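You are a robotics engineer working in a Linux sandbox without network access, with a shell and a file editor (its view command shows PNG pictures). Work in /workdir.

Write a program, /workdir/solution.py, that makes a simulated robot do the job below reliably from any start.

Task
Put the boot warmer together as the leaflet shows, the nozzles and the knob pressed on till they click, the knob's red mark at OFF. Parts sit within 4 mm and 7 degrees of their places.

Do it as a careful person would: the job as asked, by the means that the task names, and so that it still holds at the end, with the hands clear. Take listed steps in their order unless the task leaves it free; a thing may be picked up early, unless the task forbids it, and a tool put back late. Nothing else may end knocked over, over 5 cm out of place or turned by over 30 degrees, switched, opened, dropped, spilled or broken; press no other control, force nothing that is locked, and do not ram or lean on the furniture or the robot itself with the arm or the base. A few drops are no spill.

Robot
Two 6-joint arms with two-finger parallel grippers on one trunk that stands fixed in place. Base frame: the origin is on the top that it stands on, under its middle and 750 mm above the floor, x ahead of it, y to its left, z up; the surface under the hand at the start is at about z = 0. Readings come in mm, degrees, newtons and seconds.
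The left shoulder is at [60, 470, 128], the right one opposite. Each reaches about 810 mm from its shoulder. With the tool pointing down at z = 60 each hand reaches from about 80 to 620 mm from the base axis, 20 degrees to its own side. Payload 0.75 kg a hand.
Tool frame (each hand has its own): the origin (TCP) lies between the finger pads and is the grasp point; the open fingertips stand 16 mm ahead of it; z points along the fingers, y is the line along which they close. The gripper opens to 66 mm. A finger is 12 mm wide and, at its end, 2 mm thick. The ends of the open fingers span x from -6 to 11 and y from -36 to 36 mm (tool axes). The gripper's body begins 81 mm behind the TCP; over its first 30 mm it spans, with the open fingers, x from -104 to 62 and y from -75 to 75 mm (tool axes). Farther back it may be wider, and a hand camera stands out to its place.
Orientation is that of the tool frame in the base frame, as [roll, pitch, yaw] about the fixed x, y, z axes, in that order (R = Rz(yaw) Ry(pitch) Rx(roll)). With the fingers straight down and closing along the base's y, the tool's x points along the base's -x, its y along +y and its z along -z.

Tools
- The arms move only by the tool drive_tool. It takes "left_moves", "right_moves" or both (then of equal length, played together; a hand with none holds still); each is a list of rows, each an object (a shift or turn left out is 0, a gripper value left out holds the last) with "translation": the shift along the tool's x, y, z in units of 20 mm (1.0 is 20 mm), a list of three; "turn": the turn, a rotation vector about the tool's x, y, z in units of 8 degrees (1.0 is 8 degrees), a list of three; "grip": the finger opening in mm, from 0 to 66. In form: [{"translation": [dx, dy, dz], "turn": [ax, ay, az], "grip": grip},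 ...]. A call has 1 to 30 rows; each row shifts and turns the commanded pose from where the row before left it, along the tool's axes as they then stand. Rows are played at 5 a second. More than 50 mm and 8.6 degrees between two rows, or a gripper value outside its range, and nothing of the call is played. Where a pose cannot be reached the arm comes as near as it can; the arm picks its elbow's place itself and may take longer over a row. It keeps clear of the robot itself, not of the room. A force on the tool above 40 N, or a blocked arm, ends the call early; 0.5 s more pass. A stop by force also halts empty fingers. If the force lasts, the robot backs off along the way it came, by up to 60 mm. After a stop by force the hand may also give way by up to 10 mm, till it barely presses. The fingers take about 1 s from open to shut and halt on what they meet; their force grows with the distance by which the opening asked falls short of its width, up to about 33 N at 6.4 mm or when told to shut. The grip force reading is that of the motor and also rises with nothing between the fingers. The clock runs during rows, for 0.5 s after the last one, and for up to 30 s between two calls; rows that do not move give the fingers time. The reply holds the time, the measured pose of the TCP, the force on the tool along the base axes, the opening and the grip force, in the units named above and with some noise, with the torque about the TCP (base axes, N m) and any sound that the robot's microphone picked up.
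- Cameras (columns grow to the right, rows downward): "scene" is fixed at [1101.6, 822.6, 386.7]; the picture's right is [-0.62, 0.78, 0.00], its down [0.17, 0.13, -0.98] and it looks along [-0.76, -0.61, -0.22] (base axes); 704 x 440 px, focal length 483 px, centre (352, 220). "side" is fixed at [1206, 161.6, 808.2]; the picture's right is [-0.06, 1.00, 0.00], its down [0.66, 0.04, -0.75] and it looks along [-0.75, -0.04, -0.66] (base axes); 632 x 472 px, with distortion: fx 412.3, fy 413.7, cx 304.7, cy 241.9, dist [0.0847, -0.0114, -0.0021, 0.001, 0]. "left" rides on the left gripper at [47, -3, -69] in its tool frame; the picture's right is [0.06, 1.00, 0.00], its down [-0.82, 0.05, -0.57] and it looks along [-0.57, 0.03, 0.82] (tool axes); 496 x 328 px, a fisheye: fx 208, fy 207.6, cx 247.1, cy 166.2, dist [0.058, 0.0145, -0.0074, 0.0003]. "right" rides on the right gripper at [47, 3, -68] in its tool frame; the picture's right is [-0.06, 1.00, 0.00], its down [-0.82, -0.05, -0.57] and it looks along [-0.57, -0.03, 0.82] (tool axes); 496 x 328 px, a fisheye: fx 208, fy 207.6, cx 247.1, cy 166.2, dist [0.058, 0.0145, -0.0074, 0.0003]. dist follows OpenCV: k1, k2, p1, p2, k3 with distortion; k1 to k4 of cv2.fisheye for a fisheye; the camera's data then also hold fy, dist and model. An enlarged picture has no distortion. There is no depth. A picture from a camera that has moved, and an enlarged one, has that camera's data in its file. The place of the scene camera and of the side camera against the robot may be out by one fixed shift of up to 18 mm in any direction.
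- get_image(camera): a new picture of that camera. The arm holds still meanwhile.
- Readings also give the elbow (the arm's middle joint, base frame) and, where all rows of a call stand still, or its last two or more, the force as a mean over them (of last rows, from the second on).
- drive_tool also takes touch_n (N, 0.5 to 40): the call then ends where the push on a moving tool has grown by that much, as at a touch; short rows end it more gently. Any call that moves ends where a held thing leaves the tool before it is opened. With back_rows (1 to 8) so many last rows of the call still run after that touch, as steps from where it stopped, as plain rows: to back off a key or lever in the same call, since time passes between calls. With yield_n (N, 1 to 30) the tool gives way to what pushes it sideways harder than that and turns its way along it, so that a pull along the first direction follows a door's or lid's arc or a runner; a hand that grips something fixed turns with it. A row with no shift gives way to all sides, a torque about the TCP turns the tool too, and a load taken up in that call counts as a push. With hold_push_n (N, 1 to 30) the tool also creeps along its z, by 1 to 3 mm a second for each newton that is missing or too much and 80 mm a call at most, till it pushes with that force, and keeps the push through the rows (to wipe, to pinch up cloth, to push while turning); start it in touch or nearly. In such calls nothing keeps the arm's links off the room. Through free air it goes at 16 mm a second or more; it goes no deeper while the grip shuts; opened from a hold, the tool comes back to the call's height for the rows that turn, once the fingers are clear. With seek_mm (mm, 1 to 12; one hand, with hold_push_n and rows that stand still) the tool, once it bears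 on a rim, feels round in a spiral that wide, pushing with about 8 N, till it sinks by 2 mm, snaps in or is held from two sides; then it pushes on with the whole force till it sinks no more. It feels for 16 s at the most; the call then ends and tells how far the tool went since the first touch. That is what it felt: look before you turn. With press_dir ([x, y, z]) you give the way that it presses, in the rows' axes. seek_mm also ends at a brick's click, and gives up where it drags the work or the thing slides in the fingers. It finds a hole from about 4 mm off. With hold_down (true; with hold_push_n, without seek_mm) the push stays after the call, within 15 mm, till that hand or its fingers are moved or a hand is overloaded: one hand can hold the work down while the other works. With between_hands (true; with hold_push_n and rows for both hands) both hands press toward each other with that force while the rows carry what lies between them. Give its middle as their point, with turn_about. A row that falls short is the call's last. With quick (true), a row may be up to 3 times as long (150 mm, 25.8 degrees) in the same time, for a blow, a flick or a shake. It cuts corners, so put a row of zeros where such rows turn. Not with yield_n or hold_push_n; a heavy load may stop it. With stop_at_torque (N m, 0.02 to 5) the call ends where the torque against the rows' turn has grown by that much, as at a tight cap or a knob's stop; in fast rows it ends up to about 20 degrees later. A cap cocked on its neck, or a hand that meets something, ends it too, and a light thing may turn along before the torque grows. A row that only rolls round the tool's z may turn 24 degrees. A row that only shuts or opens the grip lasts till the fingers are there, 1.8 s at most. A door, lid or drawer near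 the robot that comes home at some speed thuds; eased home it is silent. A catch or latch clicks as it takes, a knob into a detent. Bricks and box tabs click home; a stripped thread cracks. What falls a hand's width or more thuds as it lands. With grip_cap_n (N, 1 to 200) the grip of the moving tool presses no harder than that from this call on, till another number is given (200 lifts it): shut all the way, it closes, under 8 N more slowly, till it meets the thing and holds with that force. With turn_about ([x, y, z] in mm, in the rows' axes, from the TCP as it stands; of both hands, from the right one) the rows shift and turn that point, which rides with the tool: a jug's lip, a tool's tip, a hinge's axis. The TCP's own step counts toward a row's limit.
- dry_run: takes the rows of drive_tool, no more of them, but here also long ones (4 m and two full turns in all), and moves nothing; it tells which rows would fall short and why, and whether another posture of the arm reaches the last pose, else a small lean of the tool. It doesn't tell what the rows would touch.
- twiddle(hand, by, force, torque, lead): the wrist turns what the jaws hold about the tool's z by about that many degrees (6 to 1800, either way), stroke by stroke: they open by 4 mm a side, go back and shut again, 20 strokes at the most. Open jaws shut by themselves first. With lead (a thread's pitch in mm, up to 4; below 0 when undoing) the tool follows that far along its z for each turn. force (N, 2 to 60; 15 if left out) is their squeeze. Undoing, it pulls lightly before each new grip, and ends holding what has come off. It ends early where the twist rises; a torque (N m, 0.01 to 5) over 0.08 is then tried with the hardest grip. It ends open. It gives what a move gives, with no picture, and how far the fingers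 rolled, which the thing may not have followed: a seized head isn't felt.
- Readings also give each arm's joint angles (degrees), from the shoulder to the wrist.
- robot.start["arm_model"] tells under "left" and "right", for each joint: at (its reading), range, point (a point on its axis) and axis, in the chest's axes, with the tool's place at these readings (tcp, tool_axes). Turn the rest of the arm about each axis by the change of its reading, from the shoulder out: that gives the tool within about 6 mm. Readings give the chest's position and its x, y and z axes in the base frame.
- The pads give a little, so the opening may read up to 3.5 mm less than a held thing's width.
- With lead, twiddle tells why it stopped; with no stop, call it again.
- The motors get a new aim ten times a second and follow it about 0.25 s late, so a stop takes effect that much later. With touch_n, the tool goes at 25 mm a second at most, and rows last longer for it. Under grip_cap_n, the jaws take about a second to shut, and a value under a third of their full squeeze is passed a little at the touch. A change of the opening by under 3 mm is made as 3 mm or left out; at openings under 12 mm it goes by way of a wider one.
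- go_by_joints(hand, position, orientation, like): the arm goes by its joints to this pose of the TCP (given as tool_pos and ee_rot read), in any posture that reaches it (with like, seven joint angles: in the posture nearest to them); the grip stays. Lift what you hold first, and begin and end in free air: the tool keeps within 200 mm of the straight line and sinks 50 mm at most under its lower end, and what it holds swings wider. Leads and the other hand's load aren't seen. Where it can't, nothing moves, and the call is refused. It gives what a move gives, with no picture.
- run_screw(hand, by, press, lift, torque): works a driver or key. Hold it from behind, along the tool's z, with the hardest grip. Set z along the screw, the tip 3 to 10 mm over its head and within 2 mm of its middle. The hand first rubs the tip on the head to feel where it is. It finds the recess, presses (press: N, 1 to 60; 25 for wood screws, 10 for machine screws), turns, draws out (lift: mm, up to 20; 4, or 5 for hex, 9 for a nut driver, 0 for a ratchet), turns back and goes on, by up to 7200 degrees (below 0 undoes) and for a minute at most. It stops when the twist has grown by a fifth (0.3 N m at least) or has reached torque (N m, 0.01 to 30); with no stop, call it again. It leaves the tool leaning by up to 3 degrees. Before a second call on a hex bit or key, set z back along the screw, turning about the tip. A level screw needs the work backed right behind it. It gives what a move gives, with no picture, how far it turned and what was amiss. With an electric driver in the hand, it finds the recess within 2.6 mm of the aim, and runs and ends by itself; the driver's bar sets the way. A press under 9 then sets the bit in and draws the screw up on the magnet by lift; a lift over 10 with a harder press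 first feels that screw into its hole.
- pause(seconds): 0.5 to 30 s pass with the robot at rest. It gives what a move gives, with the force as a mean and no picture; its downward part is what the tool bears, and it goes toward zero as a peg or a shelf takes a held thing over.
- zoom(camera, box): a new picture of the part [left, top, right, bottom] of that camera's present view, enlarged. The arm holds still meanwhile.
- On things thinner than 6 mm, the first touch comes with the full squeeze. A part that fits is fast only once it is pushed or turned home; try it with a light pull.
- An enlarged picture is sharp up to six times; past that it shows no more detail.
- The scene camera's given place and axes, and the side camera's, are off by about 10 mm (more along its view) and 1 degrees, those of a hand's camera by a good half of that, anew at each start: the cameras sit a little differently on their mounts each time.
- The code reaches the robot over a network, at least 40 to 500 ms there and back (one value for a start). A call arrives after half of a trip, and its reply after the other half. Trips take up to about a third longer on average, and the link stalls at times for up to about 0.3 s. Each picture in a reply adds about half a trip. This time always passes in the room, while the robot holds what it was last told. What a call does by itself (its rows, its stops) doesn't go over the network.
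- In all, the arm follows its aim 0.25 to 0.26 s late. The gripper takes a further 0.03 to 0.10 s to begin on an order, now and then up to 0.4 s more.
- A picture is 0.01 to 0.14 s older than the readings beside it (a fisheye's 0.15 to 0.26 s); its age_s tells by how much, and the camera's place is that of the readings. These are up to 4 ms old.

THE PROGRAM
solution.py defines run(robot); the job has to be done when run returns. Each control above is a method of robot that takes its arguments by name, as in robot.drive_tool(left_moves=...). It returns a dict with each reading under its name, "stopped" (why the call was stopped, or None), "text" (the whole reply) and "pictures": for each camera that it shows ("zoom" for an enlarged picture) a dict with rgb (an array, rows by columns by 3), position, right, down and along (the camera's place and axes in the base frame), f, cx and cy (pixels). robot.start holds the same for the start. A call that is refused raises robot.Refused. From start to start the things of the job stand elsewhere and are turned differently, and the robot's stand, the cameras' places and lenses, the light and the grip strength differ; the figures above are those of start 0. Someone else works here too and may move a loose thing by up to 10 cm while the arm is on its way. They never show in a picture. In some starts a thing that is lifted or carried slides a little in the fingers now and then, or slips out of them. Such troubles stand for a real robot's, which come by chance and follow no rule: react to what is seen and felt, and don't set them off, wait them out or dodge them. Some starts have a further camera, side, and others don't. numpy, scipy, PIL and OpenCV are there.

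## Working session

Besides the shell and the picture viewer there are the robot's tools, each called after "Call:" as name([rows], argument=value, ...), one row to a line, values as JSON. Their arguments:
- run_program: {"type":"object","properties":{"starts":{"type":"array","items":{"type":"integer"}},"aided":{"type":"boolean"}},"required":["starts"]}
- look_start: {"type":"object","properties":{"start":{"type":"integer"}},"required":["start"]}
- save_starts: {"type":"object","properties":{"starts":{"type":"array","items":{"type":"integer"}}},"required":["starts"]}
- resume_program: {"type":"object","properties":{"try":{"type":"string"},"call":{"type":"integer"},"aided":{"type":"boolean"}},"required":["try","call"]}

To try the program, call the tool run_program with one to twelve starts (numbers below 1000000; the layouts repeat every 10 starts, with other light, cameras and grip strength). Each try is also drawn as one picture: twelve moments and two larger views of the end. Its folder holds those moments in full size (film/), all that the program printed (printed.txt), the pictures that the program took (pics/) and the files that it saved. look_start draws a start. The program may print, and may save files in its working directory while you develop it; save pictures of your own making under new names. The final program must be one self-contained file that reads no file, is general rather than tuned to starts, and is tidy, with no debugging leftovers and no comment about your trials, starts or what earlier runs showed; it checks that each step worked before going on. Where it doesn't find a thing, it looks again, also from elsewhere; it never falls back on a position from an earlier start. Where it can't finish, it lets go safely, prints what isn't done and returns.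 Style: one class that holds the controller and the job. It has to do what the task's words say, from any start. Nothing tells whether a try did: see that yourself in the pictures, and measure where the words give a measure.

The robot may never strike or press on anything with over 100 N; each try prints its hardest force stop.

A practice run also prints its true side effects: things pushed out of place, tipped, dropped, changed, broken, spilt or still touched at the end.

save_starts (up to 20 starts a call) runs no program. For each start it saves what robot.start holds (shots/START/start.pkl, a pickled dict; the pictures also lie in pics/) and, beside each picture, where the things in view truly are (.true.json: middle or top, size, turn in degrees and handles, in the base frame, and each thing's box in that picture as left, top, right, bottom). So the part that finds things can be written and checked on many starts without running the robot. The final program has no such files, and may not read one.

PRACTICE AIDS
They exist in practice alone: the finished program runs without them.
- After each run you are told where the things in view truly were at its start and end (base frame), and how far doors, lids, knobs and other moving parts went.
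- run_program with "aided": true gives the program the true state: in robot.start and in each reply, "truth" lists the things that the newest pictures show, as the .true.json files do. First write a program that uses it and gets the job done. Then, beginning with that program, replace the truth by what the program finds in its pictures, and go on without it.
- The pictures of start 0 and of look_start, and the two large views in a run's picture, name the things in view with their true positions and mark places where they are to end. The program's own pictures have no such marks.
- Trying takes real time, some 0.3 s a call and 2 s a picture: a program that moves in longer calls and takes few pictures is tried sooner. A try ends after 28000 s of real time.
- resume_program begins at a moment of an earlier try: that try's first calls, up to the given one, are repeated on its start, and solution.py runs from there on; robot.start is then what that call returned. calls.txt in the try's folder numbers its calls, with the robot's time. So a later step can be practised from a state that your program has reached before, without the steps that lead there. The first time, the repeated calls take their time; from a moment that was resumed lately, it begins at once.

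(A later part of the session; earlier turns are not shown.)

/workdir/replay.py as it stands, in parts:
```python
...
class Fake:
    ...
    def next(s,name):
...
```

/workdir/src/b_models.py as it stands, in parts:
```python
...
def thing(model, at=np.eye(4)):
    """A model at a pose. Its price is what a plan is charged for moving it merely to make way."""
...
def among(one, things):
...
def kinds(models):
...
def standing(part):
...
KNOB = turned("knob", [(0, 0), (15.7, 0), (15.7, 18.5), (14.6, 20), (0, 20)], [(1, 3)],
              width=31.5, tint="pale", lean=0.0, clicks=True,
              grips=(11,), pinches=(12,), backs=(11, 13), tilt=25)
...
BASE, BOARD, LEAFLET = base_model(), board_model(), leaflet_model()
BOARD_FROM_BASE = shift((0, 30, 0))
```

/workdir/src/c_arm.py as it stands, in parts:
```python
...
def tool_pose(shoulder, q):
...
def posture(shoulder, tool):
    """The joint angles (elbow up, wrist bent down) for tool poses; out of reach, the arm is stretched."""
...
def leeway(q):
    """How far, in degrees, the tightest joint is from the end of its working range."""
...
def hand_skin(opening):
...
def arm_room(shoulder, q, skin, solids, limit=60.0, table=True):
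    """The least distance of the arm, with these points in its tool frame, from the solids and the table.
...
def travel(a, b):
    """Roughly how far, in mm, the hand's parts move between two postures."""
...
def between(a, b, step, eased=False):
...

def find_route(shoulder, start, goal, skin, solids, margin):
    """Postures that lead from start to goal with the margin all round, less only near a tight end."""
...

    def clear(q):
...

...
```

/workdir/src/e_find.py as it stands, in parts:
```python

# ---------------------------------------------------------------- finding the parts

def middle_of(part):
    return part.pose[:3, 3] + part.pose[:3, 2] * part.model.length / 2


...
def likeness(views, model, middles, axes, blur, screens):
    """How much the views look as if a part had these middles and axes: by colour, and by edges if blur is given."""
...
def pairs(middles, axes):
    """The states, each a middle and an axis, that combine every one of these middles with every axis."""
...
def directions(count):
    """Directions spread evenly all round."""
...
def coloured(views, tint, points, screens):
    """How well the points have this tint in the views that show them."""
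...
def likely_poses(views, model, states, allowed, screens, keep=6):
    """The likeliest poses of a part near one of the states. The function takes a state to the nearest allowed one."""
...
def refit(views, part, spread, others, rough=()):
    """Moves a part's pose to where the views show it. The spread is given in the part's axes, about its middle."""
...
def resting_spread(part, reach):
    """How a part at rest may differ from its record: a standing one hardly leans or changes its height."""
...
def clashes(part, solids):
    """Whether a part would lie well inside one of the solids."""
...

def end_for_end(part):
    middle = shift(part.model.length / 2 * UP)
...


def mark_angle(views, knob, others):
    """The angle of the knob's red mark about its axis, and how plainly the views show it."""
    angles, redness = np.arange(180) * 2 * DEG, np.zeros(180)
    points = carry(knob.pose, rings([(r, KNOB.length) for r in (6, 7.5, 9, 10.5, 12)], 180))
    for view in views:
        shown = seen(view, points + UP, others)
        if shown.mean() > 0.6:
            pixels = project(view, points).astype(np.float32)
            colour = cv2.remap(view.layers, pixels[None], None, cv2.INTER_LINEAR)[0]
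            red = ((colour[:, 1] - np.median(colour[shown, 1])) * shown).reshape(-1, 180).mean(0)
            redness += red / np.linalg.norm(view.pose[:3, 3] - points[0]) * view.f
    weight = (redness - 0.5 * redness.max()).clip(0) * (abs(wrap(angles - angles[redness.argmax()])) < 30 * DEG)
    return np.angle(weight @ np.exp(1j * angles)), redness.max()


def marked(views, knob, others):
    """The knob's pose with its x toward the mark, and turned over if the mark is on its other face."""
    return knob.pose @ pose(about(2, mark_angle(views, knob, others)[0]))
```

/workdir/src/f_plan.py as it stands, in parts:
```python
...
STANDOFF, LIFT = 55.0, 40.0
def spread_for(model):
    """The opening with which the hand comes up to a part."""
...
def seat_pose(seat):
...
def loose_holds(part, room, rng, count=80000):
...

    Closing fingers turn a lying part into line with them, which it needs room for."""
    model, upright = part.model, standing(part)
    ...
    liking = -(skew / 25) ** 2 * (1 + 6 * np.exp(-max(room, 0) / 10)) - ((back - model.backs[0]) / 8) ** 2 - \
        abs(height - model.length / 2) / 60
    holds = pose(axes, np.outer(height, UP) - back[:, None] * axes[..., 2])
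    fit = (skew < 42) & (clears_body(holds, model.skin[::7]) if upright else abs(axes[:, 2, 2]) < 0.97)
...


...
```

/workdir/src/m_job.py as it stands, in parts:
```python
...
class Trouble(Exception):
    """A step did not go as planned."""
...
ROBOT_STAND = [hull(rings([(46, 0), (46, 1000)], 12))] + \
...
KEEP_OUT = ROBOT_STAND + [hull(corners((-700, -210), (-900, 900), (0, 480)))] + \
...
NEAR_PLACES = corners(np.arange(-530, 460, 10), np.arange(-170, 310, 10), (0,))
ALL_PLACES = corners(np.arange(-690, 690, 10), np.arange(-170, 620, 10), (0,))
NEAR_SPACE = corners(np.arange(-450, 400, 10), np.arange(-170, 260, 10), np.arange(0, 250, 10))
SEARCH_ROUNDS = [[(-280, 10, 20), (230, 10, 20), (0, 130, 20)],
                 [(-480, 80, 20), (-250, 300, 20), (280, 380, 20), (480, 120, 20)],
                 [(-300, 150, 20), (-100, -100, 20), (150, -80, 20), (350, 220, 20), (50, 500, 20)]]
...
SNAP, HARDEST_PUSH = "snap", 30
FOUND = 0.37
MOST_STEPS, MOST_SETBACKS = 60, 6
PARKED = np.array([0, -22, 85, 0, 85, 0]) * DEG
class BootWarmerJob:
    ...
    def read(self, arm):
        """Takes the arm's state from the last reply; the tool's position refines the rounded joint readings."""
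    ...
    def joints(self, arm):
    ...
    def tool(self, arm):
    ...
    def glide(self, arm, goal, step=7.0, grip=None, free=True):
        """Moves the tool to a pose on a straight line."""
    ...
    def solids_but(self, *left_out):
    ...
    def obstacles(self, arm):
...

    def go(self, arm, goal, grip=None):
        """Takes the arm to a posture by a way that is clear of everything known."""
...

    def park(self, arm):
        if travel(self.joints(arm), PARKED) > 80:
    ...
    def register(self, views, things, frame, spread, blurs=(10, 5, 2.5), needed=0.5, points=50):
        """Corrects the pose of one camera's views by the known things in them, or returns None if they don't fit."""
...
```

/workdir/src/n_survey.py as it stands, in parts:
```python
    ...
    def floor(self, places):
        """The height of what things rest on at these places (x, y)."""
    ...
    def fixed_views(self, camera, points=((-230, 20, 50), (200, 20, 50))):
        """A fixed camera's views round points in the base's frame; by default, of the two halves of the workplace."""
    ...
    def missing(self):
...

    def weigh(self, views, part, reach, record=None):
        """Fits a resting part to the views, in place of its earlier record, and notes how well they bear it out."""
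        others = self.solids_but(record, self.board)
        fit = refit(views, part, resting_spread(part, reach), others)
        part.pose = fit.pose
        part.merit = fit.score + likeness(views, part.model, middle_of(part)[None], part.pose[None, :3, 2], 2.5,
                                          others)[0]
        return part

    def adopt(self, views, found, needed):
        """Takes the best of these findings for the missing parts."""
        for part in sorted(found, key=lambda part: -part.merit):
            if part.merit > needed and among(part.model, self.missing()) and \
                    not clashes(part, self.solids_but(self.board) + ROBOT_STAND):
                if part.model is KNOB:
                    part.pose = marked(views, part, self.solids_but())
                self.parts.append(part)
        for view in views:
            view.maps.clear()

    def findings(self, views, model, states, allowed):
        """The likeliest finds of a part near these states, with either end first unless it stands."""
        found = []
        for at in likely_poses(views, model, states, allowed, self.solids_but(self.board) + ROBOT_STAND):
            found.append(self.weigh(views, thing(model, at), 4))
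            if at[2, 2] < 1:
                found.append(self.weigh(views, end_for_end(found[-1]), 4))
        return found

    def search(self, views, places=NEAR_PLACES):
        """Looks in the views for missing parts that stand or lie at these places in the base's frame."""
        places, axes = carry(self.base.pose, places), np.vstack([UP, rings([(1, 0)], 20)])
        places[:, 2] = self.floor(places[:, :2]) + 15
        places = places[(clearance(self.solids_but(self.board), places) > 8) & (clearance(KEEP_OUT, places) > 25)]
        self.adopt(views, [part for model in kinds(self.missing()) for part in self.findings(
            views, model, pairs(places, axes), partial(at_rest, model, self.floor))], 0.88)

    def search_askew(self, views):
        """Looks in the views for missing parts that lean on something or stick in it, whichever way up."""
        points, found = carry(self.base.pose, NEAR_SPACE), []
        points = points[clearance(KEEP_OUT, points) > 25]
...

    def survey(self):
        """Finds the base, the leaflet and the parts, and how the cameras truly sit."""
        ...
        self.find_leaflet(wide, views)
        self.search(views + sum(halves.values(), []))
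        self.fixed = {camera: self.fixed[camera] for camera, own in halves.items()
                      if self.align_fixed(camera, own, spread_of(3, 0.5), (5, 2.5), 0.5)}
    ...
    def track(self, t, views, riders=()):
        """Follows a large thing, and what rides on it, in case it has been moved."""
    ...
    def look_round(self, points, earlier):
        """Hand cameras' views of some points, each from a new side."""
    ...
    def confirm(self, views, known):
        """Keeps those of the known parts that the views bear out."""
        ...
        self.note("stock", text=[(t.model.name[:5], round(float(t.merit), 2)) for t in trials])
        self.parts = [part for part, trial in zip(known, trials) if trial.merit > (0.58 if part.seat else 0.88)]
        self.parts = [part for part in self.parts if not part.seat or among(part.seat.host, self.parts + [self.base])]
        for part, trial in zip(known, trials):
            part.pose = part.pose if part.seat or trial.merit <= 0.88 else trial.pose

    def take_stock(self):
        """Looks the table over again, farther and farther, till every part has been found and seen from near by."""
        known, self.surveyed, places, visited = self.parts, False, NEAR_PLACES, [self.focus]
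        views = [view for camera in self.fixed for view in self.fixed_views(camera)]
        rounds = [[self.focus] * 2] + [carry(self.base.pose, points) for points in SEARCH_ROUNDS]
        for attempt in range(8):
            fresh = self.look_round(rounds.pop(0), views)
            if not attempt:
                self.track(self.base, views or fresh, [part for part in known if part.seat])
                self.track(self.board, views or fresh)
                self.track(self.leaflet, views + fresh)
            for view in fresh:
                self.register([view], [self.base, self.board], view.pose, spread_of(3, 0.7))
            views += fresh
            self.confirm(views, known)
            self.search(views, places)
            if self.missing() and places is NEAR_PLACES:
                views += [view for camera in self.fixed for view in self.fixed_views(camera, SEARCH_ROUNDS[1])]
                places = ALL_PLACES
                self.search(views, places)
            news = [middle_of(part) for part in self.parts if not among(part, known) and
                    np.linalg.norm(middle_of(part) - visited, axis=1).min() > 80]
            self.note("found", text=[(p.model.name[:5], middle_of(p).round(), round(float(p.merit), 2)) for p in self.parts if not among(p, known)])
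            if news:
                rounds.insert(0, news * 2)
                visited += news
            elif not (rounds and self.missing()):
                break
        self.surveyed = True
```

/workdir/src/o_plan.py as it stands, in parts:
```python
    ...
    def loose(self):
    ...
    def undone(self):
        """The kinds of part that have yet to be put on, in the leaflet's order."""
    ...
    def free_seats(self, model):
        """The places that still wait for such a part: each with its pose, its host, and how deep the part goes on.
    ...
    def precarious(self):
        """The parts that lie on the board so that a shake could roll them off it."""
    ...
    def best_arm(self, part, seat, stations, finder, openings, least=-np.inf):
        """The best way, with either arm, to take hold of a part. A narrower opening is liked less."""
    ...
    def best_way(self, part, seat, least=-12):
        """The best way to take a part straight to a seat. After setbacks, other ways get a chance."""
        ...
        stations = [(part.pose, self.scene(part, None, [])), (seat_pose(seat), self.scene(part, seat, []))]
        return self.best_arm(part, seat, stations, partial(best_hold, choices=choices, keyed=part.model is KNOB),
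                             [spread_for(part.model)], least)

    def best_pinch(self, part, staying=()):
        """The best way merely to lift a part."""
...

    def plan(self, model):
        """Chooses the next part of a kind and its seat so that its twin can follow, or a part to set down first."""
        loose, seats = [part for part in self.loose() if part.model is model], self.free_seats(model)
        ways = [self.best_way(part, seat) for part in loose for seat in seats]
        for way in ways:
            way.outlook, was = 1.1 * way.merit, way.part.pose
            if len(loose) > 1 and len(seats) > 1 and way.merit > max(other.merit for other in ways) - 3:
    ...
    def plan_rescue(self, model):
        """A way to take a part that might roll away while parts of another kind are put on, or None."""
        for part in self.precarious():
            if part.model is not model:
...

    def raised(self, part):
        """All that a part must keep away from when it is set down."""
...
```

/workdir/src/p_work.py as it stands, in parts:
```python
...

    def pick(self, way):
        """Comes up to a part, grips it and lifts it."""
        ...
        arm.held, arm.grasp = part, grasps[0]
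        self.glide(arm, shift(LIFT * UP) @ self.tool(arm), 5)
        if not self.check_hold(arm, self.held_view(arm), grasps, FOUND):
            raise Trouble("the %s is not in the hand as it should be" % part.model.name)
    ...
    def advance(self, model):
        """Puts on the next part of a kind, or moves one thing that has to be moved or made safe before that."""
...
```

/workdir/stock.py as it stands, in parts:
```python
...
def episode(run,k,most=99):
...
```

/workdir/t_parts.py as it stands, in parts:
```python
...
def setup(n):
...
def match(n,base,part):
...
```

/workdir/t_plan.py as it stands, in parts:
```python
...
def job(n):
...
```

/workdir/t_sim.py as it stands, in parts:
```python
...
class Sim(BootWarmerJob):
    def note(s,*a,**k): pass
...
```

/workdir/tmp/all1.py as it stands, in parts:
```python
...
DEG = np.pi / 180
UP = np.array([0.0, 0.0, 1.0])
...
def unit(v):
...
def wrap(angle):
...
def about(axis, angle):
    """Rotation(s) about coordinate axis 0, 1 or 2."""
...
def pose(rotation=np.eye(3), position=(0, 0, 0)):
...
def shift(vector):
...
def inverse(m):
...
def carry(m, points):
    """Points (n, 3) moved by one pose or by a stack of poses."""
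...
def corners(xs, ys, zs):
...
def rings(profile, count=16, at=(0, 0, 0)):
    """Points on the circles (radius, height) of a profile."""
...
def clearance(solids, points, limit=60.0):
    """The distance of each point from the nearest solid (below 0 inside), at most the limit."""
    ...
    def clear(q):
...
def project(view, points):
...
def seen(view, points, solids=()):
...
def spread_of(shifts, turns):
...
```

```bash
cd /workdir && python3 - <<'E'
p='/workdir/src/e_find.py';s=open(p).read()
a=s.index('def mark_angle')
s=s[:a]+'''def mark_angle(views, knob, others):
    """The angle of the knob's red mark about its axis, and a number that is above 0 if the views show the mark,
    below 0 if they show a bare face, and 0 if they don't show the face."""
    angles, redness, weights = np.arange(180) * 2 * DEG, np.zeros(180), 0.0
    points = carry(knob.pose, rings([(r, KNOB.length) for r in (6, 7.5, 9, 10.5, 12)], 180))
    for view in views:
        shown, ray = seen(view, points + knob.pose[:3, 2], others), view.pose[:3, 3] - points[0]
        if shown.mean() > 0.6 and unit(ray) @ knob.pose[:3, 2] > 0.15:
            pixels, weight = project(view, points).astype(np.float32), view.f / np.linalg.norm(ray)
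            colour = cv2.remap(view.layers, pixels[None], None, cv2.INTER_LINEAR)[0]
            redness += weight * ((colour[:, 1] - np.median(colour[shown, 1])) * shown).reshape(-1, 180).mean(0)
            weights += weight
    peak = (redness - 0.5 * redness.max()).clip(0) * (abs(wrap(angles - angles[redness.argmax()])) < 30 * DEG)
    return np.angle(peak @ np.exp(1j * angles)), weights and redness.max() / weights - MARK_REDNESS


def marked(views, knob, others):
    """The knob's pose with its z out of the face that has the mark, and its x toward the mark."""
    faces = [(face, *mark_angle(views, face, others)) for face in (knob, end_for_end(knob))]
    face, angle, _ = max(faces, key=lambda face: face[2])
    return face.pose @ pose(about(2, angle))
'''
s=s.replace('''# ---------------------------------------------------------------- finding the parts
''','''# ---------------------------------------------------------------- finding the parts

MARK_REDNESS = 0.0

''')
open(p,'w').write(s)
E
cat > t_s4.py <<'E'
from stock import *
for run,k in (('024_start38',154),('024_start38',355),('024_start34',204),('024_start35',407),('024_start38',281),('024_start31',326),('024_start31',212),('024_start30',177),('024_start31',86),('024_start35',146)):
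    j,views,truth=episode(run,k,6);j.parts=[p for p in j.parts if p.model is not KNOB]
    t=[t for t in truth if 'knob' in t['name']][-1];c=np.array(t['centre'])
    g=corners(*[(-8,0,8)]*3)+c
    p=max(j.findings(views,KNOB,pairs(g,directions(120)),askew),key=lambda p:p.merit)
    print(run,k,'truth tilt',t['tilt'],'yaw',t['yaw'],'found %.2f tilt %.0f'%(p.merit,np.arccos(p.pose[2,2])/DEG),end=' ')
    for f in (p,end_for_end(p)): print('| %.2f'%mark_angle(views,f,j.solids_but())[1],[round(float(x),2) for x in [mark_angle([v],f,j.solids_but())[1] for v in views] if x],end=' ')
    print()
E
python3 t_s4.py; cat t_parts.py | head -30
```

```text
024_start38 154 truth tilt 180 yaw -71.0 found 1.43 tilt 179 | 0.00 [] | 0.00 [0.0, 0.0, 0.0] 
024_start38 355 truth tilt 85 yaw 53.0 found 1.36 tilt 89 | 0.01 [0.01, 0.01] | 0.25 [0.25] 
024_start34 204 truth tilt 90 yaw -173.0 found 1.37 tilt 91 | 0.00 [] | 0.00 [0.01, 0.0, 0.01] 
024_start35 407 truth tilt 90 yaw -147.0 found 1.39 tilt 90 | 0.36 [0.47, 0.26] | 0.00 [] 
024_start38 281 truth tilt 0 yaw -125.0 found 1.34 tilt 173 | 0.00 [] | 0.29 [0.25, 0.42, 0.16] 
024_start31 326 truth tilt 54 yaw 71.0 found 1.45 tilt 52 | 0.60 [0.43, 0.79] | 0.00 [] 
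024_start31 212 truth tilt 0 yaw 48.0 found 1.40 tilt 3 | 0.51 [0.26, 0.23, 0.7, 0.59, 0.86, 0.53] | 0.00 [] 
024_start30 177 truth tilt 0 yaw 3.0 found 1.35 tilt 1 | 0.42 [0.2, 0.13, 0.44, 0.55, 0.79] | 0.00 [] 
024_start31 86 truth tilt 0 yaw 67.0 found 1.39 tilt 2 | 0.61 [0.66, 0.71, 0.57] | 0.00 [] 
024_start35 146 truth tilt 0 yaw -53.0 found 1.37 tilt 0 | 0.42 [0.29, 0.22, 0.61, 0.52, 0.5] | 0.00 [] 
from t_leaf import *
def setup(n):
    V,F,base,board=prep(n)
    tr=[t for t in truth(n) if 'leaflet' in t['name']][0]
    leaf=thing(LEAFLET,base.pose@inverse(B)@pose(about(2,tr['yaw']*DEG),tr['centre'][:2]+[0]))
    return V,F,base,board,leaf
NAMES={'knob':'timer knob','short tube':'short air tube','long tube':'long air tube'}
def match(n,base,part):
    T=B@inverse(base.pose)@part.pose;c=T[:3,3]+T[:3,2]*part.model.length/2
    d=min((np.linalg.norm(c-t['centre']),t['tilt']) for t in truth(n) if t['name']==NAMES.get(part.model.name,part.model.name))
    return d[0],d[1],np.arccos(T[2,2])/DEG
if __name__=='__main__':
  for n in (RUNS if len(sys.argv)<2 else map(int,sys.argv[1:])):
    V,F,base,board,leaf=setup(n);views=V+F[2:]
    screens=solids_of([base,leaf])
    floor=lambda xy: BOARD_TOP*(clearance(solids_of([board]),np.c_[xy,np.full(len(xy),4.)])<0)
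    places=carry(base.pose,corners(np.arange(-520,450,10),np.arange(-170,300,10),(15,)))
    places=places[clearance(screens,places)>10][:,:2]
    print('==',n)
    for model in (MITTEN_NOZZLE,BOOT_NOZZLE,LONG_TUBE,SHORT_TUBE,KNOB):
        t=time.time();P=likely_poses(views,model,places,floor,screens);t1=time.time()-t;o=''
        for at in P:
            p=thing(model,at);fit=refit(views,p,resting_spread(p,4),screens);p.pose=fit.pose
            lk=likeness(views,model,middle_of(p)[None],p.pose[None,:3,2],2.5,screens)[0]
            m=match(n,base,p);o+=f' | {fit.score:.2f} {lk:.2f} d{m[0]:.0f} t{m[2]:.0f}'
        print(model.name[:6],f'{t1:.0f}+{time.time()-t-t1:.0f}s',o)
```

```bash
cd /workdir && python3 - <<'E'
p='/workdir/src/e_find.py';s=open(p).read()
a=s.index('def mark_angle');b=s.index('def marked')
s=s[:a]+'''def mark_angle(views, knob, others):
    """The angle of the knob's red mark about its axis, and a number that is above 0 if the views show the mark,
    below 0 if they show the face bare, and 0 if they show too little."""
    angles, redness, cover = np.arange(180) * 2 * DEG, np.zeros(180), np.full(180, 1e-9)
    points = carry(knob.pose, rings([(r, KNOB.length) for r in (6, 7.5, 9, 10.5, 12)], 180))
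    for view in views:
        shown, ray = seen(view, points + knob.pose[:3, 2], others), view.pose[:3, 3] - points[0]
        if shown.mean() > 0.6 and unit(ray) @ knob.pose[:3, 2] > 0.15:
            pixels, weight = project(view, points).astype(np.float32), shown * view.f / np.linalg.norm(ray)
            red = cv2.remap(view.layers, pixels[None], None, cv2.INTER_LINEAR)[0, :, 1]
            redness += (weight * (red - np.median(red[shown]))).reshape(-1, 180).mean(0)
            cover += weight.reshape(-1, 180).mean(0)
    excess = redness.max() / cover.max() - 0.06
    if excess <= 0:
        return 0.0, excess * (cover.min() > max(0.5 * cover.max(), 1e-6))
    peak = (redness - 0.5 * redness.max()).clip(0) * (abs(wrap(angles - angles[redness.argmax()])) < 30 * DEG)
    return np.angle(peak @ np.exp(1j * angles)), excess


'''+s[b:]
s=s.replace('''MARK_REDNESS = 0.0

''','')
s=s.replace('''# ---------------------------------------------------------------- finding the parts


def middle_of''','''# ---------------------------------------------------------------- finding the parts

def middle_of''')
s=s.replace('''def end_for_end(part):''','''def floats(part, solids):
    """Whether a part would touch neither the table nor one of the solids."""
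    points = carry(part.pose, part.model.skin)
    return min(clearance(solids, points, 10.0).min(), points[:, 2].min()) > 8


def end_for_end(part):''')
open(p,'w').write(s)

p='/workdir/src/n_survey.py';s=open(p).read()
a=s.index('    def weigh(');b=s.index('    def survey(')
s=s[:a]+'''    def weigh(self, views, part, reach, record=None):
        """Fits a resting part to the views, in place of its earlier record, and notes how well they bear it out."""
        others = self.solids_but(record, self.board)
        fit = refit(views, part, resting_spread(part, reach), others)
        part.pose, part.support = fit.pose, (fit.score - 0.4 + 0.02 * fit.pose[2, 2]) * fit.count
        part.merit = fit.score + likeness(views, part.model, middle_of(part)[None], part.pose[None, :3, 2], 2.5,
                                          others)[0]
        return part

    def finds(self, views, model, states, allowed):
        """The likeliest finds of a part near these states, each that way round which more edges speak for."""
        found = [self.weigh(views, thing(model, at), 4) for at in
                 likely_poses(views, model, states, allowed, self.solids_but(self.board) + ROBOT_STAND)]
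        return [max(part, self.weigh(views, end_for_end(part), 4), key=lambda p: p.support) for part in found]

    def finds_at_rest(self, views, places):
        """Finds of missing parts that stand or lie at these places in the base's frame."""
        places, axes = carry(self.base.pose, places), np.vstack([UP, rings([(1, 0)], 20)])
        places[:, 2] = self.floor(places[:, :2]) + 15
        places = places[(clearance(self.solids_but(self.board), places) > 8) & (clearance(KEEP_OUT, places) > 25)]
        return [part for model in kinds(self.missing())
                for part in self.finds(views, model, pairs(places, axes), partial(at_rest, model, self.floor))]

    def finds_askew(self, views):
        """Finds of missing parts that lean on something or stick in it, whichever way up."""
        points, found = carry(self.base.pose, NEAR_SPACE), []
        points = points[clearance(KEEP_OUT, points) > 45]
        room = np.minimum(clearance(self.solids_but(), points, 100.0), points[:, 2])
        for model in kinds(self.missing()):
            middles = points[(room > 5) & (room < model.length / 2 + 12)]
            hope = coloured(views, model.tint, middles, self.solids_but(self.board)) - \\
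                np.linalg.norm((middles - self.focus)[:, :2], axis=1) / 2000
            found += self.finds(views, model, pairs(middles[np.argsort(-hope)[:2000]], directions(120)), askew)
        return found

    def adopt(self, views, found, needed):
        """Takes the best of these finds for the missing parts."""
        for part in sorted(found, key=lambda part: -part.merit):
            if part.merit > needed and among(part.model, self.missing()) and not floats(part, self.solids_but()) and \\
                    not clashes(part, self.solids_but(self.board) + ROBOT_STAND):
                if part.model is KNOB:
                    part.pose = marked(views, part, self.solids_but())
                self.parts.append(part)
        for view in views:
            view.maps.clear()

'''+s[b:]
s=s.replace('''        self.search(views + sum(halves.values(), []))
''','''        views += sum(halves.values(), [])
        self.adopt(views, self.finds_at_rest(views, NEAR_PLACES), LIKELY)
''')
s=s.replace("(0.58 if part.seat else 0.88)]","(0.58 if part.seat else LIKELY)]").replace("trial.merit <= 0.88 else","trial.merit <= LIKELY else")
a=s.index('    def take_stock(')
s=s[:a]+'''    def take_stock(self):
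        """Looks the table over again, farther and farther, till every part has been found and seen from near by."""
        known, self.surveyed, visited, outer = self.parts, False, [self.focus], []
        views = [view for camera in self.fixed for view in self.fixed_views(camera)]
        rounds = [[self.focus] * 2] + [carry(self.base.pose, points) for points in SEARCH_ROUNDS]
        for attempt in range(8):
            fresh = self.look_round(rounds.pop(0), views)
            if not attempt:
                self.track(self.base, views or fresh, [part for part in known if part.seat])
                self.track(self.board, views or fresh)
                self.track(self.leaflet, views + fresh)
            for view in fresh:
                self.register([view], [self.base, self.board], view.pose, spread_of(3, 0.7))
            views += fresh
            self.confirm(views, known)
            found = self.finds_at_rest(views, NEAR_PLACES)
            self.adopt(views, found, PLAIN)
            if self.missing():
                outer = outer or [view for camera in self.fixed for view in self.fixed_views(camera, SEARCH_ROUNDS[1])]
                found += self.finds_at_rest(views + outer, ALL_PLACES)
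                self.adopt(views + outer, found + self.finds_askew(views[:6] + views[6:][-5:]), PLAIN)
                self.adopt(views + outer, found, LIKELY)
            news = [middle_of(part) for part in self.parts if not among(part, known) and
                    np.linalg.norm(middle_of(part) - visited, axis=1).min() > 80]
            self.note("found", text=[(p.model.name[:5], middle_of(p).round(), round(float(p.pose[2, 2]), 2), round(float(p.merit), 2)) for p in self.parts if not among(p, known)])
            if news:
                rounds.insert(0, news * 2)
                visited += news
            elif not (rounds and self.missing()):
                break
        self.surveyed = True
'''
open(p,'w').write(s)
p='/workdir/src/m_job.py';s=open(p).read()
s=s.replace("FOUND = 0.37\n","FOUND, LIKELY, PLAIN = 0.37, 0.88, 1.15\n")
open(p,'w').write(s)
E
cat > t_s5.py <<'E'
# initial search on the ten layouts
from t_parts import *
from t_plan import job
for n in map(int,sys.argv[1:]):
    V,F,base,board,leaf=setup(n);views=V+F[2:];j=job(n);j.base,j.board,j.leaflet,j.parts=base,board,leaf,[]
    t=time.time();j.adopt(views,j.finds_at_rest(views,NEAR_PLACES),LIKELY)
    print(n,'%.0fs'%(time.time()-t),' '.join('%s %.2f d%.0f e%.0f|'%(p.model.name[:2],p.merit,match(n,base,p)[0],match(n,base,p)[2]-match(n,base,p)[1]) for p in j.parts),flush=True)
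E
cat dev.py | head; (python3 t_s5.py 0 1 12 3 4 > tmp/o1 2>&1 & python3 t_s5.py 5 6 7 8 9 > tmp/o2 2>&1; wait); cat tmp/o1 tmp/o2
```

```text
import sys,pickle,time,json,glob,os
sys.path.insert(0,'/workdir')
_src=''.join(open(_f).read() for _f in sorted(glob.glob('/workdir/src/*.py')));_f='/workdir/tmp/all%d.py'%(os.getpid()%4);open(_f,'w').write(_src);exec(compile(_src,_f,'exec'))
np.set_printoptions(precision=2,suppress=True,linewidth=170)
from mont import sheet
B=pose(about(2,45*DEG),[442,53,9])
def draw(v,things,others=(),s=2,col=(255,0,255),im=None):
    if im is None: im=cv2.resize(v.rgb[:,:,::-1],None,fx=s,fy=s,interpolation=cv2.INTER_CUBIC)
    if things:
        X,u,n=visible_edges(v,things,others,4)
0 61s mi 1.20 d1 e-0| kn 1.19 d1 e1| bo 1.16 d1 e1| sh 1.15 d0 e0| sh 1.13 d0 e0| mi 1.10 d1 e-1| bo 1.10 d1 e-1| lo 0.97 d1 e1| lo 0.93 d2 e1|
1 59s mi 1.58 d1 e0| mi 1.48 d1 e-1| kn 1.44 d1 e0| bo 1.41 d1 e0| lo 1.35 d1 e0| bo 1.35 d1 e-0| sh 1.34 d1 e0| sh 1.31 d1 e0| lo 1.21 d1 e0|
12 60s mi 1.63 d1 e0| kn 1.46 d1 e0| sh 1.41 d0 e0| bo 1.40 d1 e0| mi 1.32 d0 e-0| sh 1.31 d1 e0| bo 1.29 d1 e0| lo 1.24 d1 e0| lo 1.13 d1 e0|
3 56s mi 1.67 d0 e0| bo 1.47 d1 e0| kn 1.45 d0 e0| mi 1.44 d1 e-1| lo 1.36 d1 e-0| sh 1.25 d1 e0| bo 1.23 d1 e0| sh 1.23 d1 e0| lo 1.21 d1 e0|
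4 57s mi 1.58 d1 e0| mi 1.52 d1 e-1| bo 1.45 d1 e0| sh 1.42 d0 e0| kn 1.34 d1 e0| sh 1.31 d1 e0| bo 1.28 d2 e1| lo 1.26 d1 e0| lo 1.25 d1 e0|
5 60s bo 1.54 d1 e-0| bo 1.44 d1 e0| kn 1.44 d1 e0| mi 1.36 d1 e-1| mi 1.32 d1 e-1| lo 1.24 d1 e0| sh 1.21 d1 e0| lo 1.20 d1 e0| sh 1.11 d1 e0|
6 62s kn 1.47 d1 e0| mi 1.41 d1 e-1| bo 1.37 d1 e-0| mi 1.34 d1 e-0| sh 1.33 d0 e0| sh 1.24 d1 e0| lo 1.17 d1 e0| lo 1.13 d1 e0| bo 1.10 d1 e-0|
7 64s mi 1.59 d1 e-1| kn 1.50 d0 e0| mi 1.45 d2 e-0| bo 1.30 d0 e-1| sh 1.30 d1 e0| lo 1.28 d1 e0| sh 1.23 d1 e0| bo 1.21 d1 e-0| lo 1.19 d0 e0|
8 59s bo 1.61 d1 e-0| mi 1.58 d1 e0| mi 1.51 d1 e-1| bo 1.39 d1 e1| sh 1.33 d0 e0| sh 1.29 d1 e0| kn 1.22 d1 e0| lo 1.17 d1 e0| lo 1.14 d1 e0|
9 53s mi 1.57 d1 e0| bo 1.53 d1 e-0| bo 1.51 d1 e0| mi 1.45 d1 e-1| kn 1.37 d0 e0| sh 1.29 d1 e0| sh 1.20 d1 e0| lo 1.11 d1 e0| lo 1.06 d2 e0|
```

```bash
cd /workdir && python3 - <<'E'
p='/workdir/src/n_survey.py';s=open(p).read()
s=s.replace('''                found += self.finds_at_rest(views + outer, ALL_PLACES)
                self.adopt(views + outer, found + self.finds_askew(views[:6] + views[6:][-5:]), PLAIN)
                self.adopt(views + outer, found, LIKELY)
''','''                found += self.finds_at_rest(views + outer, ALL_PLACES) + self.finds_askew(views[:6] + views[6:][-5:])
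                self.adopt(views + outer, found, LIKELY)
''')
s=s.replace('''        """Finds of missing parts that lean on something or stick in it, whichever way up."""''','''        """Finds of missing parts that lean on something or stick in it. Being so free, they count for less."""''')
s=s.replace('''directions(120)), askew)
        return found
''','''directions(120)), askew)
        for part in found:
            part.merit -= 0.17
        return found
''')
open(p,'w').write(s)

p='/workdir/src/c_arm.py';s=open(p).read()
a=s.index('def find_route')
s=s[:a]+'''def detours(start, goal, count, rng):
    """Random postures about the way between two, most of them higher."""
    mixed = start + rng.uniform(-0.1, 1.1, (count, 1)) * (goal - start)
    return mixed + rng.normal(size=(count, 6)) * (10, 10, 14, 20, 15, 20) * DEG - (0, 14 * DEG, 0, 0, 0, 0)


def low_stops(shoulder, start, goal, count, rng):
    """Random postures about the way between two, with the tool not much higher than at the ends."""
    share = rng.uniform(0, 1, (count, 1))
    first, last = tool_pose(shoulder, np.array([start, goal]))[:, :3, 3]
    tools = tool_pose(shoulder, start + (share + rng.normal(0, 0.2, (count, 1))).clip(0, 1) * (goal - start))
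    tools[:, :2, 3] = (first + share * (last - first))[:, :2] + rng.normal(0, 50, (count, 2))
    tools[:, 2, 3] = rng.uniform(min(first[2], last[2]), max(first[2], last[2]) + 70, count)
    return posture(shoulder, tools)


def find_route(shoulder, start, goal, skin, solids, margin, risk=None):
    """Postures that lead from start to goal with the margin all round, less only near a tight end.

    A risk, as a function of tool poses, makes the stretches where it is high count as longer."""
    ends = np.array([start, goal])
    end_room = arm_room(shoulder, ends, skin, solids) - 1.5

    def clear(q):
        allowed = (end_room + 0.15 * travel(q[:, None], ends)).min(1)
        return arm_room(shoulder, q, skin, solids) >= np.minimum(margin, allowed)

    rng = np.random.default_rng(0)
    lifts = shift(np.outer((40, 90, 150, 230), UP))[:, None] @ tool_pose(shoulder, ends)
    nodes = np.vstack([ends, posture(shoulder, lifts).reshape(-1, 6)])
    for extra in (150,) if risk else (0, 40, 120):
        more = low_stops(shoulder, start, goal, extra, rng) if risk else detours(start, goal, extra, rng)
        others = np.vstack([nodes[2:], more])
        others = others[leeway(others) > 0]
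        nodes = np.vstack([ends, others[clear(others)]])
        cost, checked = travel(nodes[:, None], nodes) + 40, set()
        if risk:
            cost *= 1 + np.mean([risk(tool_pose(shoulder, nodes[:, None] * share + nodes * (1 - share)))
                                 for share in np.arange(0.1, 1, 0.2)], axis=0)
        for _ in range(400):
            before = dijkstra(cost, indices=0, return_predecessors=True)[1]
            if before[1] < 0:
                break
            way = [1]
            while way[0]:
                way.insert(0, before[way[0]])
            for a, b in zip(way, way[1:]):
                if (a, b) not in checked and not clear(between(nodes[a], nodes[b], 16)).all():
                    cost[a, b] = cost[b, a] = 0
                    break
                checked.add((a, b))
            else:
                return nodes[way]
    return None
'''
open(p,'w').write(s)

p='/workdir/src/m_job.py';s=open(p).read()
a=s.index('    def go(self');b=s.index('    def park(')
s=s[:a]+'''    def inward(self, points):
        """The level shifts that would bring these points well over the board."""
        local = carry(inverse(self.board.pose), points)
        return (local.clip(-BOARD_CORE, BOARD_CORE) - local) @ self.board.pose[:3, :3].T

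    def risk(self, arm, tools):
        """How much would be at stake with the held part at these tool poses: high up, or near the table's edge."""
        middles = carry(tools, [middle_of(thing(arm.held.model, arm.grasp))])[..., 0, :]
        return (middles[..., 2] / 90) ** 2 + (np.linalg.norm(self.inward(middles), axis=-1) / 40) ** 2

    def go(self, arm, goal, grip=None):
        """Takes the arm to a posture by a way that is clear of everything known. A part is carried low and slowly."""
        skin = self.skin(arm) if grip is None else np.vstack([self.skin(arm), hand_skin(grip)])
        careful, step = ([(30, partial(self.risk, arm))], 15) if arm.held else ([], 24)
        for margin, risk in careful + [(30, None), (16, None)]:
            way = find_route(arm.shoulder, self.joints(arm), goal, skin, self.obstacles(arm), margin, risk)
            if way is not None:
                return self.follow(arm, np.vstack([between(a, b, step, True) for a, b in zip(way, way[1:])]), grip)
        raise Trouble("no clear way for the %s arm" % arm.side)

'''+s[b:]
open(p,'w').write(s)
p='/workdir/src/b_models.py';s=open(p).read()
s=s.replace("BOARD_FROM_BASE = shift((0, 30, 0))\n","BOARD_FROM_BASE, BOARD_CORE = shift((0, 30, 0)), np.array([270, 80, np.inf])\n")
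open(p,'w').write(s)

p='/workdir/src/p_work.py';s=open(p).read()
s=s.replace('''        self.glide(arm, shift(LIFT * UP) @ self.tool(arm), 5)
        if not self.check_hold''','''        self.glide(arm, self.lifted(arm), 5)
        if not self.check_hold''')
s=s.replace('''    def pick(self, way):''','''    def lifted(self, arm):
        """The tool's pose with the held part lifted, and drawn toward the board as far as there is room."""
        here, inward = self.tool(arm), self.inward([middle_of(arm.held)])[0]
        steps = LIFT * UP + np.outer((0, 0.5, 1), unit(inward) * min(np.linalg.norm(inward), 50))
        paths = posture(arm.shoulder, shift(steps[:, None] * np.linspace(0.2, 1, 5)[:, None]) @ here)
        room = arm_room(arm.shoulder, paths, self.skin(arm), self.obstacles(arm), table=False)
        fit = (room >= np.minimum(room[0], 12) - 1) & (leeway(paths) >= np.minimum(leeway(paths[0]), 2))
        return shift(steps[fit.all(1)][-1]) @ here

    def pick(self, way):''')
s=s.replace('''        if part.model is KNOB:
            part.pose = part.pose @ pose(about(2, mark_angle([view], part, [])[0]))
        return fit.pose @ hold
''','''        if part.model is KNOB:
            part.pose = marked([view], part, fingers_of(view))
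            if part.pose[:3, 2] @ fit.pose[:3, 2] < 0:
                raise Trouble("the knob is the other way round")
        return fit.pose @ hold
''').replace("fingers_of(view)","[]")
open(p,'w').write(s)

p='/workdir/src/o_plan.py';s=open(p).read()
s=s.replace('''        return self.best_arm(part, seat, stations, partial(best_hold, choices=choices, keyed=part.model is KNOB),
                             [spread_for(part.model)], least)
''','''        finder = partial(best_hold, choices=choices, keyed=part.model is KNOB and standing(part))
        return self.best_arm(part, seat, stations, finder, [spread_for(part.model)], least)
''')
s=s.replace('''        loose, seats = [part for part in self.loose() if part.model is model], self.free_seats(model)
        ways =''','''        loose, seats = [part for part in self.loose() if part.model is model], self.free_seats(model)
        if model is KNOB and not standing(loose[0]):
            return self.best_shift(loose[0])
        ways =''')
s=s.replace('''    def plan(self, model):''','''    def best_shift(self, part):
        """The best way to take a part that is to be set down again, if possible so that it can be stood up."""
        way = self.best_way(part, self.free_seats(part.model)[0], -8)
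        way.seat = None
        return way if np.isfinite(way.merit) else self.best_pinch(part)

    def plan(self, model):''')
a=s.index('        for part in self.precarious():');b=s.index('    def raised(')
s=s[:a]+'''        ways = (self.best_shift(part) for part in self.precarious() if part.model is not model)
        return next((way for way in ways if way.merit > -12), None)

'''+s[b:]
open(p,'w').write(s)

p='/workdir/src/f_plan.py';s=open(p).read()
s=s.replace('''    Closing fingers turn a lying part into line with them, which it needs room for."""''','''    Closing fingers turn a lying part into line with them, which it needs room for. A part on its head is taken
    from aside, so that it can be laid down."""''')
s=s.replace('''        abs(height - model.length / 2) / 60
''','''        abs(height - model.length / 2) / 60 - 20 * (axes[:, 2, 2] - 0.7).clip(0) * (part.pose[2, 2] < -0.5)
''')
open(p,'w').write(s)
E
cat > t_route.py <<'E'
from t_sim import *
class R(Sim):
    def follow(s,arm,path,grip=None,free=True):
        m=carry(tool_pose(arm.shoulder,path),[middle_of(thing(arm.held.model,arm.grasp))])[:,0];s.out.append((len(path),m[:,2].mean(),m[:,2].max(),carry(inverse(B),m)[:,1].min(),s.risk(arm,tool_pose(arm.shoulder,path)).mean()))
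    def put_on(s,arm,seat):
        w=s.w;arm.read=posture(arm.shoulder,w.part.pose@w.holds[0]);arm.opening=w.part.model.width;up=s.lifted(arm);d=up[:3,3]-s.tool(arm)[:3,3]
        arm.read=posture(arm.shoulder,up);goal=posture(arm.shoulder,shift((seat.depth+30)*UP)@seat_pose(seat)@w.holds[1]);s.out=[];t=time.time();s.go(arm,goal);t=time.time()-t
        way=find_route(arm.shoulder,arm.read,goal,s.skin(arm),s.obstacles(arm),30)
        if way is not None: s.follow(arm,np.vstack([between(a,b,15,True) for a,b in zip(way,way[1:])]))
        print(' ',w.part.model.name[:5],'y%.0f in%.0f'%(carry(inverse(B),[middle_of(w.part)])[0,1],np.hypot(*d[:2])),'%.0fs'%t,' | '.join('n%d z%.0f/%.0f y%.0f r%.1f'%o for o in s.out),flush=True)
        arm.read=PARKED.copy();arm.opening=66;super().put_on(arm,seat)
for n in map(int,sys.argv[1:]):
    j=job(n);j.__class__=R;j.leaflet_home=j.leaflet.pose;print('==',n)
    for k in range(22):
        if not j.undone(): break
        j.advance(j.undone()[0])
E
(python3 t_route.py 0 4 > tmp/o1 2>&1 & python3 t_route.py 12 9 > tmp/o2 2>&1; wait); cat tmp/o1 tmp/o2 | cut -c1-150
```

```text
== 0
  knob y176 in0 12s n46 z126/164 y-38 r2.4 | n60 z145/166 y-39 r3.3
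  short y33 in0 5s n43 z145/208 y28 r2.8 | n42 z194/252 y17 r4.9
  short y33 in0 7s n46 z155/201 y28 r3.0 | n35 z191/247 y-40 r4.7
  mitte y-129 in0 2s n30 z179/253 y-129 r5.6 | n43 z212/320 y-129 r7.4
 stage mitte l m-8.9 tilt99 z16 b12 op63 [621. 133.]L sk9 q[ 48.  54.  -8.  52. -69.] -> [449. 357.] [-0.2  1.  -0.2] 6s
  mitte y210 in50 4s n41 z161/240 y28 r4.4 | n47 z216/269 y27 r6.6
  long  y65 in0 12s n65 z179/242 y28 r4.3 | n51 z354/502 y-13 r17.1
  long  y7 in50 15s n72 z204/235 y8 r5.4 | n56 z265/335 y-55 r9.3
  boot  y-125 in0 3s n47 z175/289 y-124 r5.3 | n58 z260/326 y-131 r11.0
  boot  y-45 in0 3s n33 z239/286 y-45 r7.7 | n42 z270/376 y-48 r9.9
== 4
  knob y175 in0 8s n46 z128/162 y-38 r2.4 | n53 z137/150 y-39 r3.0
  short y-117 in0 1s n20 z150/168 y-117 r3.8 | n23 z161/183 y-117 r4.6
  short y33 in0 11s n69 z139/201 y28 r2.6 | n62 z302/488 y11 r12.9
  mitte y-45 in0 1s n27 z166/253 y-44 r3.8 | n37 z233/320 y-46 r7.3
 stage mitte r m-5.7 tilt102 z16 b4 op63 [271. -28.]L sk7 q[29. 85. -2. 64. 50.] -> [ 223. -265.] [ 0.5  0.9 -0.2] 2s
  mitte y-70 in50 1s n31 z160/246 y-60 r4.1 | n45 z211/320 y-61 r6.7
  long  y-125 in25 3s n49 z341/531 y-106 r17.2 | n49 z341/531 y-106 r17.2
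  long  y49 in50 7s n70 z190/236 y28 r4.7 | n49 z256/316 y-124 r9.7
  boot  y-45 in0 2s n33 z239/286 y-45 r7.7 | n42 z270/376 y-48 r9.9
  boot  y-165 in50 1s n50 z175/289 y-114 r5.0 | n65 z241/326 y-115 r8.8
== 12
  knob y172 in0 10s n42 z129/178 y-38 r2.5 | n51 z138/150 y-39 r3.0
  short y-44 in0 1s n29 z160/168 y-50 r3.2 | n35 z211/277 y-44 r5.8
  short y33 in0 11s n70 z135/201 y28 r2.4 | n61 z304/491 y11 r13.1
  mitte y-45 in0 1s n27 z166/253 y-44 r3.8 | n33 z221/264 y-44 r6.4
  mitte y-114 in0 3s n43 z180/249 y-114 r5.1 | n55 z222/320 y-115 r7.5
  long  y-60 in10 22s n49 z282/400 y-80 r10.7 | n49 z282/400 y-80 r10.7
  long  y-122 in0 7s n53 z174/229 y-144 r6.1 | n57 z275/370 y-149 r12.7
  boot  y-45 in0 3s n33 z239/286 y-45 r7.7 | n42 z270/376 y-48 r9.9
  boot  y-114 in0 2s n36 z180/289 y-113 r5.5 | n48 z261/376 y-115 r10.7
== 9
 stage boot  r m-4.9 tilt55 z52 b6 op66 [ 235. -137.]L sk0 q[ 23. 104.  34.  72.  41.] -> [ 105. -105.] [0. 0. 1.] 3s
  knob y177 in25 8s n37 z125/153 y-38 r2.1 | n46 z139/154 y-39 r2.7
  short y162 in0 1s n18 z143/165 y28 r2.9 | n21 z161/183 y28 r4.1
  short y46 in0 13s n72 z134/201 y28 r2.4 | n60 z291/489 y9 r12.6
  mitte y-45 in0 2s n23 z203/262 y-45 r5.5 | n30 z206/270 y-48 r5.6
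  mitte y-104 in0 2s n42 z183/250 y-104 r5.2 | n46 z237/380 y-106 r8.9
  long  y-107 in50 6s n54 z159/196 y-77 r3.5 | n65 z247/352 y-89 r9.0
 leaflet m-1.4 left [ 20. 215.] -12 for long  l m-4.7 tilt45 z75 b6 op52 [678. 114.] sk0 q[51. 48. -0. 36.  0.] 1s
  long  y-124 in25 2s n29 z196/229 y-99 r5.2 | n34 z218/259 y-121 r7.0
  boot  y-45 in0 9s n43 z248/307 y-44 r8.2 | n53 z252/326 y-54 r8.4
  boot  y126 in25 9s n49 z215/308 y28 r6.9 | n44 z274/397 y-1 r10.7
```

```bash
cd /workdir && python3 - <<'E'
p='/workdir/src/c_arm.py';s=open(p).read()
s=s.replace("    tools[:, 2, 3] = rng.uniform(min(first[2], last[2]), max(first[2], last[2]) + 70, count)\n","    tools[:, 2, 3] = first[2] + rng.uniform(0, 1, count) * (last[2] - first[2]) + rng.exponential(50, count)\n")
s=s.replace("rng.normal(0, 50, (count, 2))","rng.normal(0, 65, (count, 2))")
s=s.replace("for extra in (150,) if risk else","for extra in (170,) if risk else")
s=s.replace("for _ in range(400):\n            before","for _ in range(600):\n            before")
open(p,'w').write(s)
p='/workdir/src/p_work.py';s=open(p).read()
a=s.index('    def lifted(');b=s.index('    def pick(')
s=s[:a]+'''    def lift_path(self, arm):
        """Postures that lift the held part and draw it toward the board, as far as there is room for that."""
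        inward, shares = self.inward([middle_of(arm.held)])[0], np.linspace(0.1, 1, 10)[:, None]
        draws = np.outer((0, 0.3, 0.6, 1), unit(inward) * min(np.linalg.norm(inward), 50))
        paths = posture(arm.shoulder, shift(LIFT * UP * shares + draws[:, None] * shares ** 1.5) @ self.tool(arm))
        room = arm_room(arm.shoulder, paths, self.skin(arm), self.obstacles(arm), table=False)
        fit = (room >= np.minimum(room[0] - 1, 14 * shares.T)) & (leeway(paths) >= np.minimum(leeway(paths[0]), 2))
        self.note("lift", text=(inward, fit.all(1)))
        return paths[fit.all(1)][-1]

'''+s[b:]
s=s.replace("self.glide(arm, self.lifted(arm), 5)","self.follow(arm, self.lift_path(arm))")
open(p,'w').write(s)
p='/workdir/t_route.py';s=open(p).read()
s=s.replace("up=s.lifted(arm)","up=tool_pose(arm.shoulder,s.lift_path(arm)[-1])")
open(p,'w').write(s)
E
(python3 t_route.py 0 4 6 > tmp/o1 2>&1 & python3 t_route.py 12 7 5 > tmp/o2 2>&1; wait); cat tmp/o1 tmp/o2 | cut -c1-120 | grep -E "y-1[0-9][0-9] in|/[3-9][0-9][0-9] y.*\||==" | grep -v "boot  y-4"
```

```text
== 0
  mitte y-129 in50 2s n29 z191/247 y-79 r5.1 | n42 z211/269 y-79 r6.1
  boot  y-125 in50 4s n43 z179/293 y-79 r5.1 | n55 z259/326 y-82 r9.2
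== 4
  short y-117 in15 1s n20 z158/174 y-102 r3.7 | n22 z162/183 y-102 r4.1
  long  y-125 in50 15s n83 z185/209 y-76 r4.3 | n51 z340/530 y-82 r16.6
  boot  y-165 in50 3s n48 z187/293 y-115 r5.5 | n65 z241/326 y-115 r8.8
== 6
  mitte y-144 in50 4s n46 z184/243 y-94 r4.9 | n54 z196/269 y-94 r5.6
  mitte y-118 in30 1s n34 z160/239 y-88 r3.7 | n37 z208/320 y-88 r6.5
  boot  y154 in50 2s n45 z199/304 y28 r7.0 | n51 z260/326 y28 r13.3
== 12
  mitte y-114 in15 4s n43 z182/270 y-99 r4.9 | n54 z222/320 y-100 r7.1
  long  y-122 in15 13s n55 z189/207 y-141 r6.2 | n57 z275/370 y-140 r12.1
  boot  y-114 in50 3s n41 z179/293 y-76 r5.1 | n40 z240/326 y-76 r8.0
== 7
  boot  y-14 in50 3s n33 z230/304 y-17 r7.2 | n39 z243/326 y-22 r8.0
== 5
```

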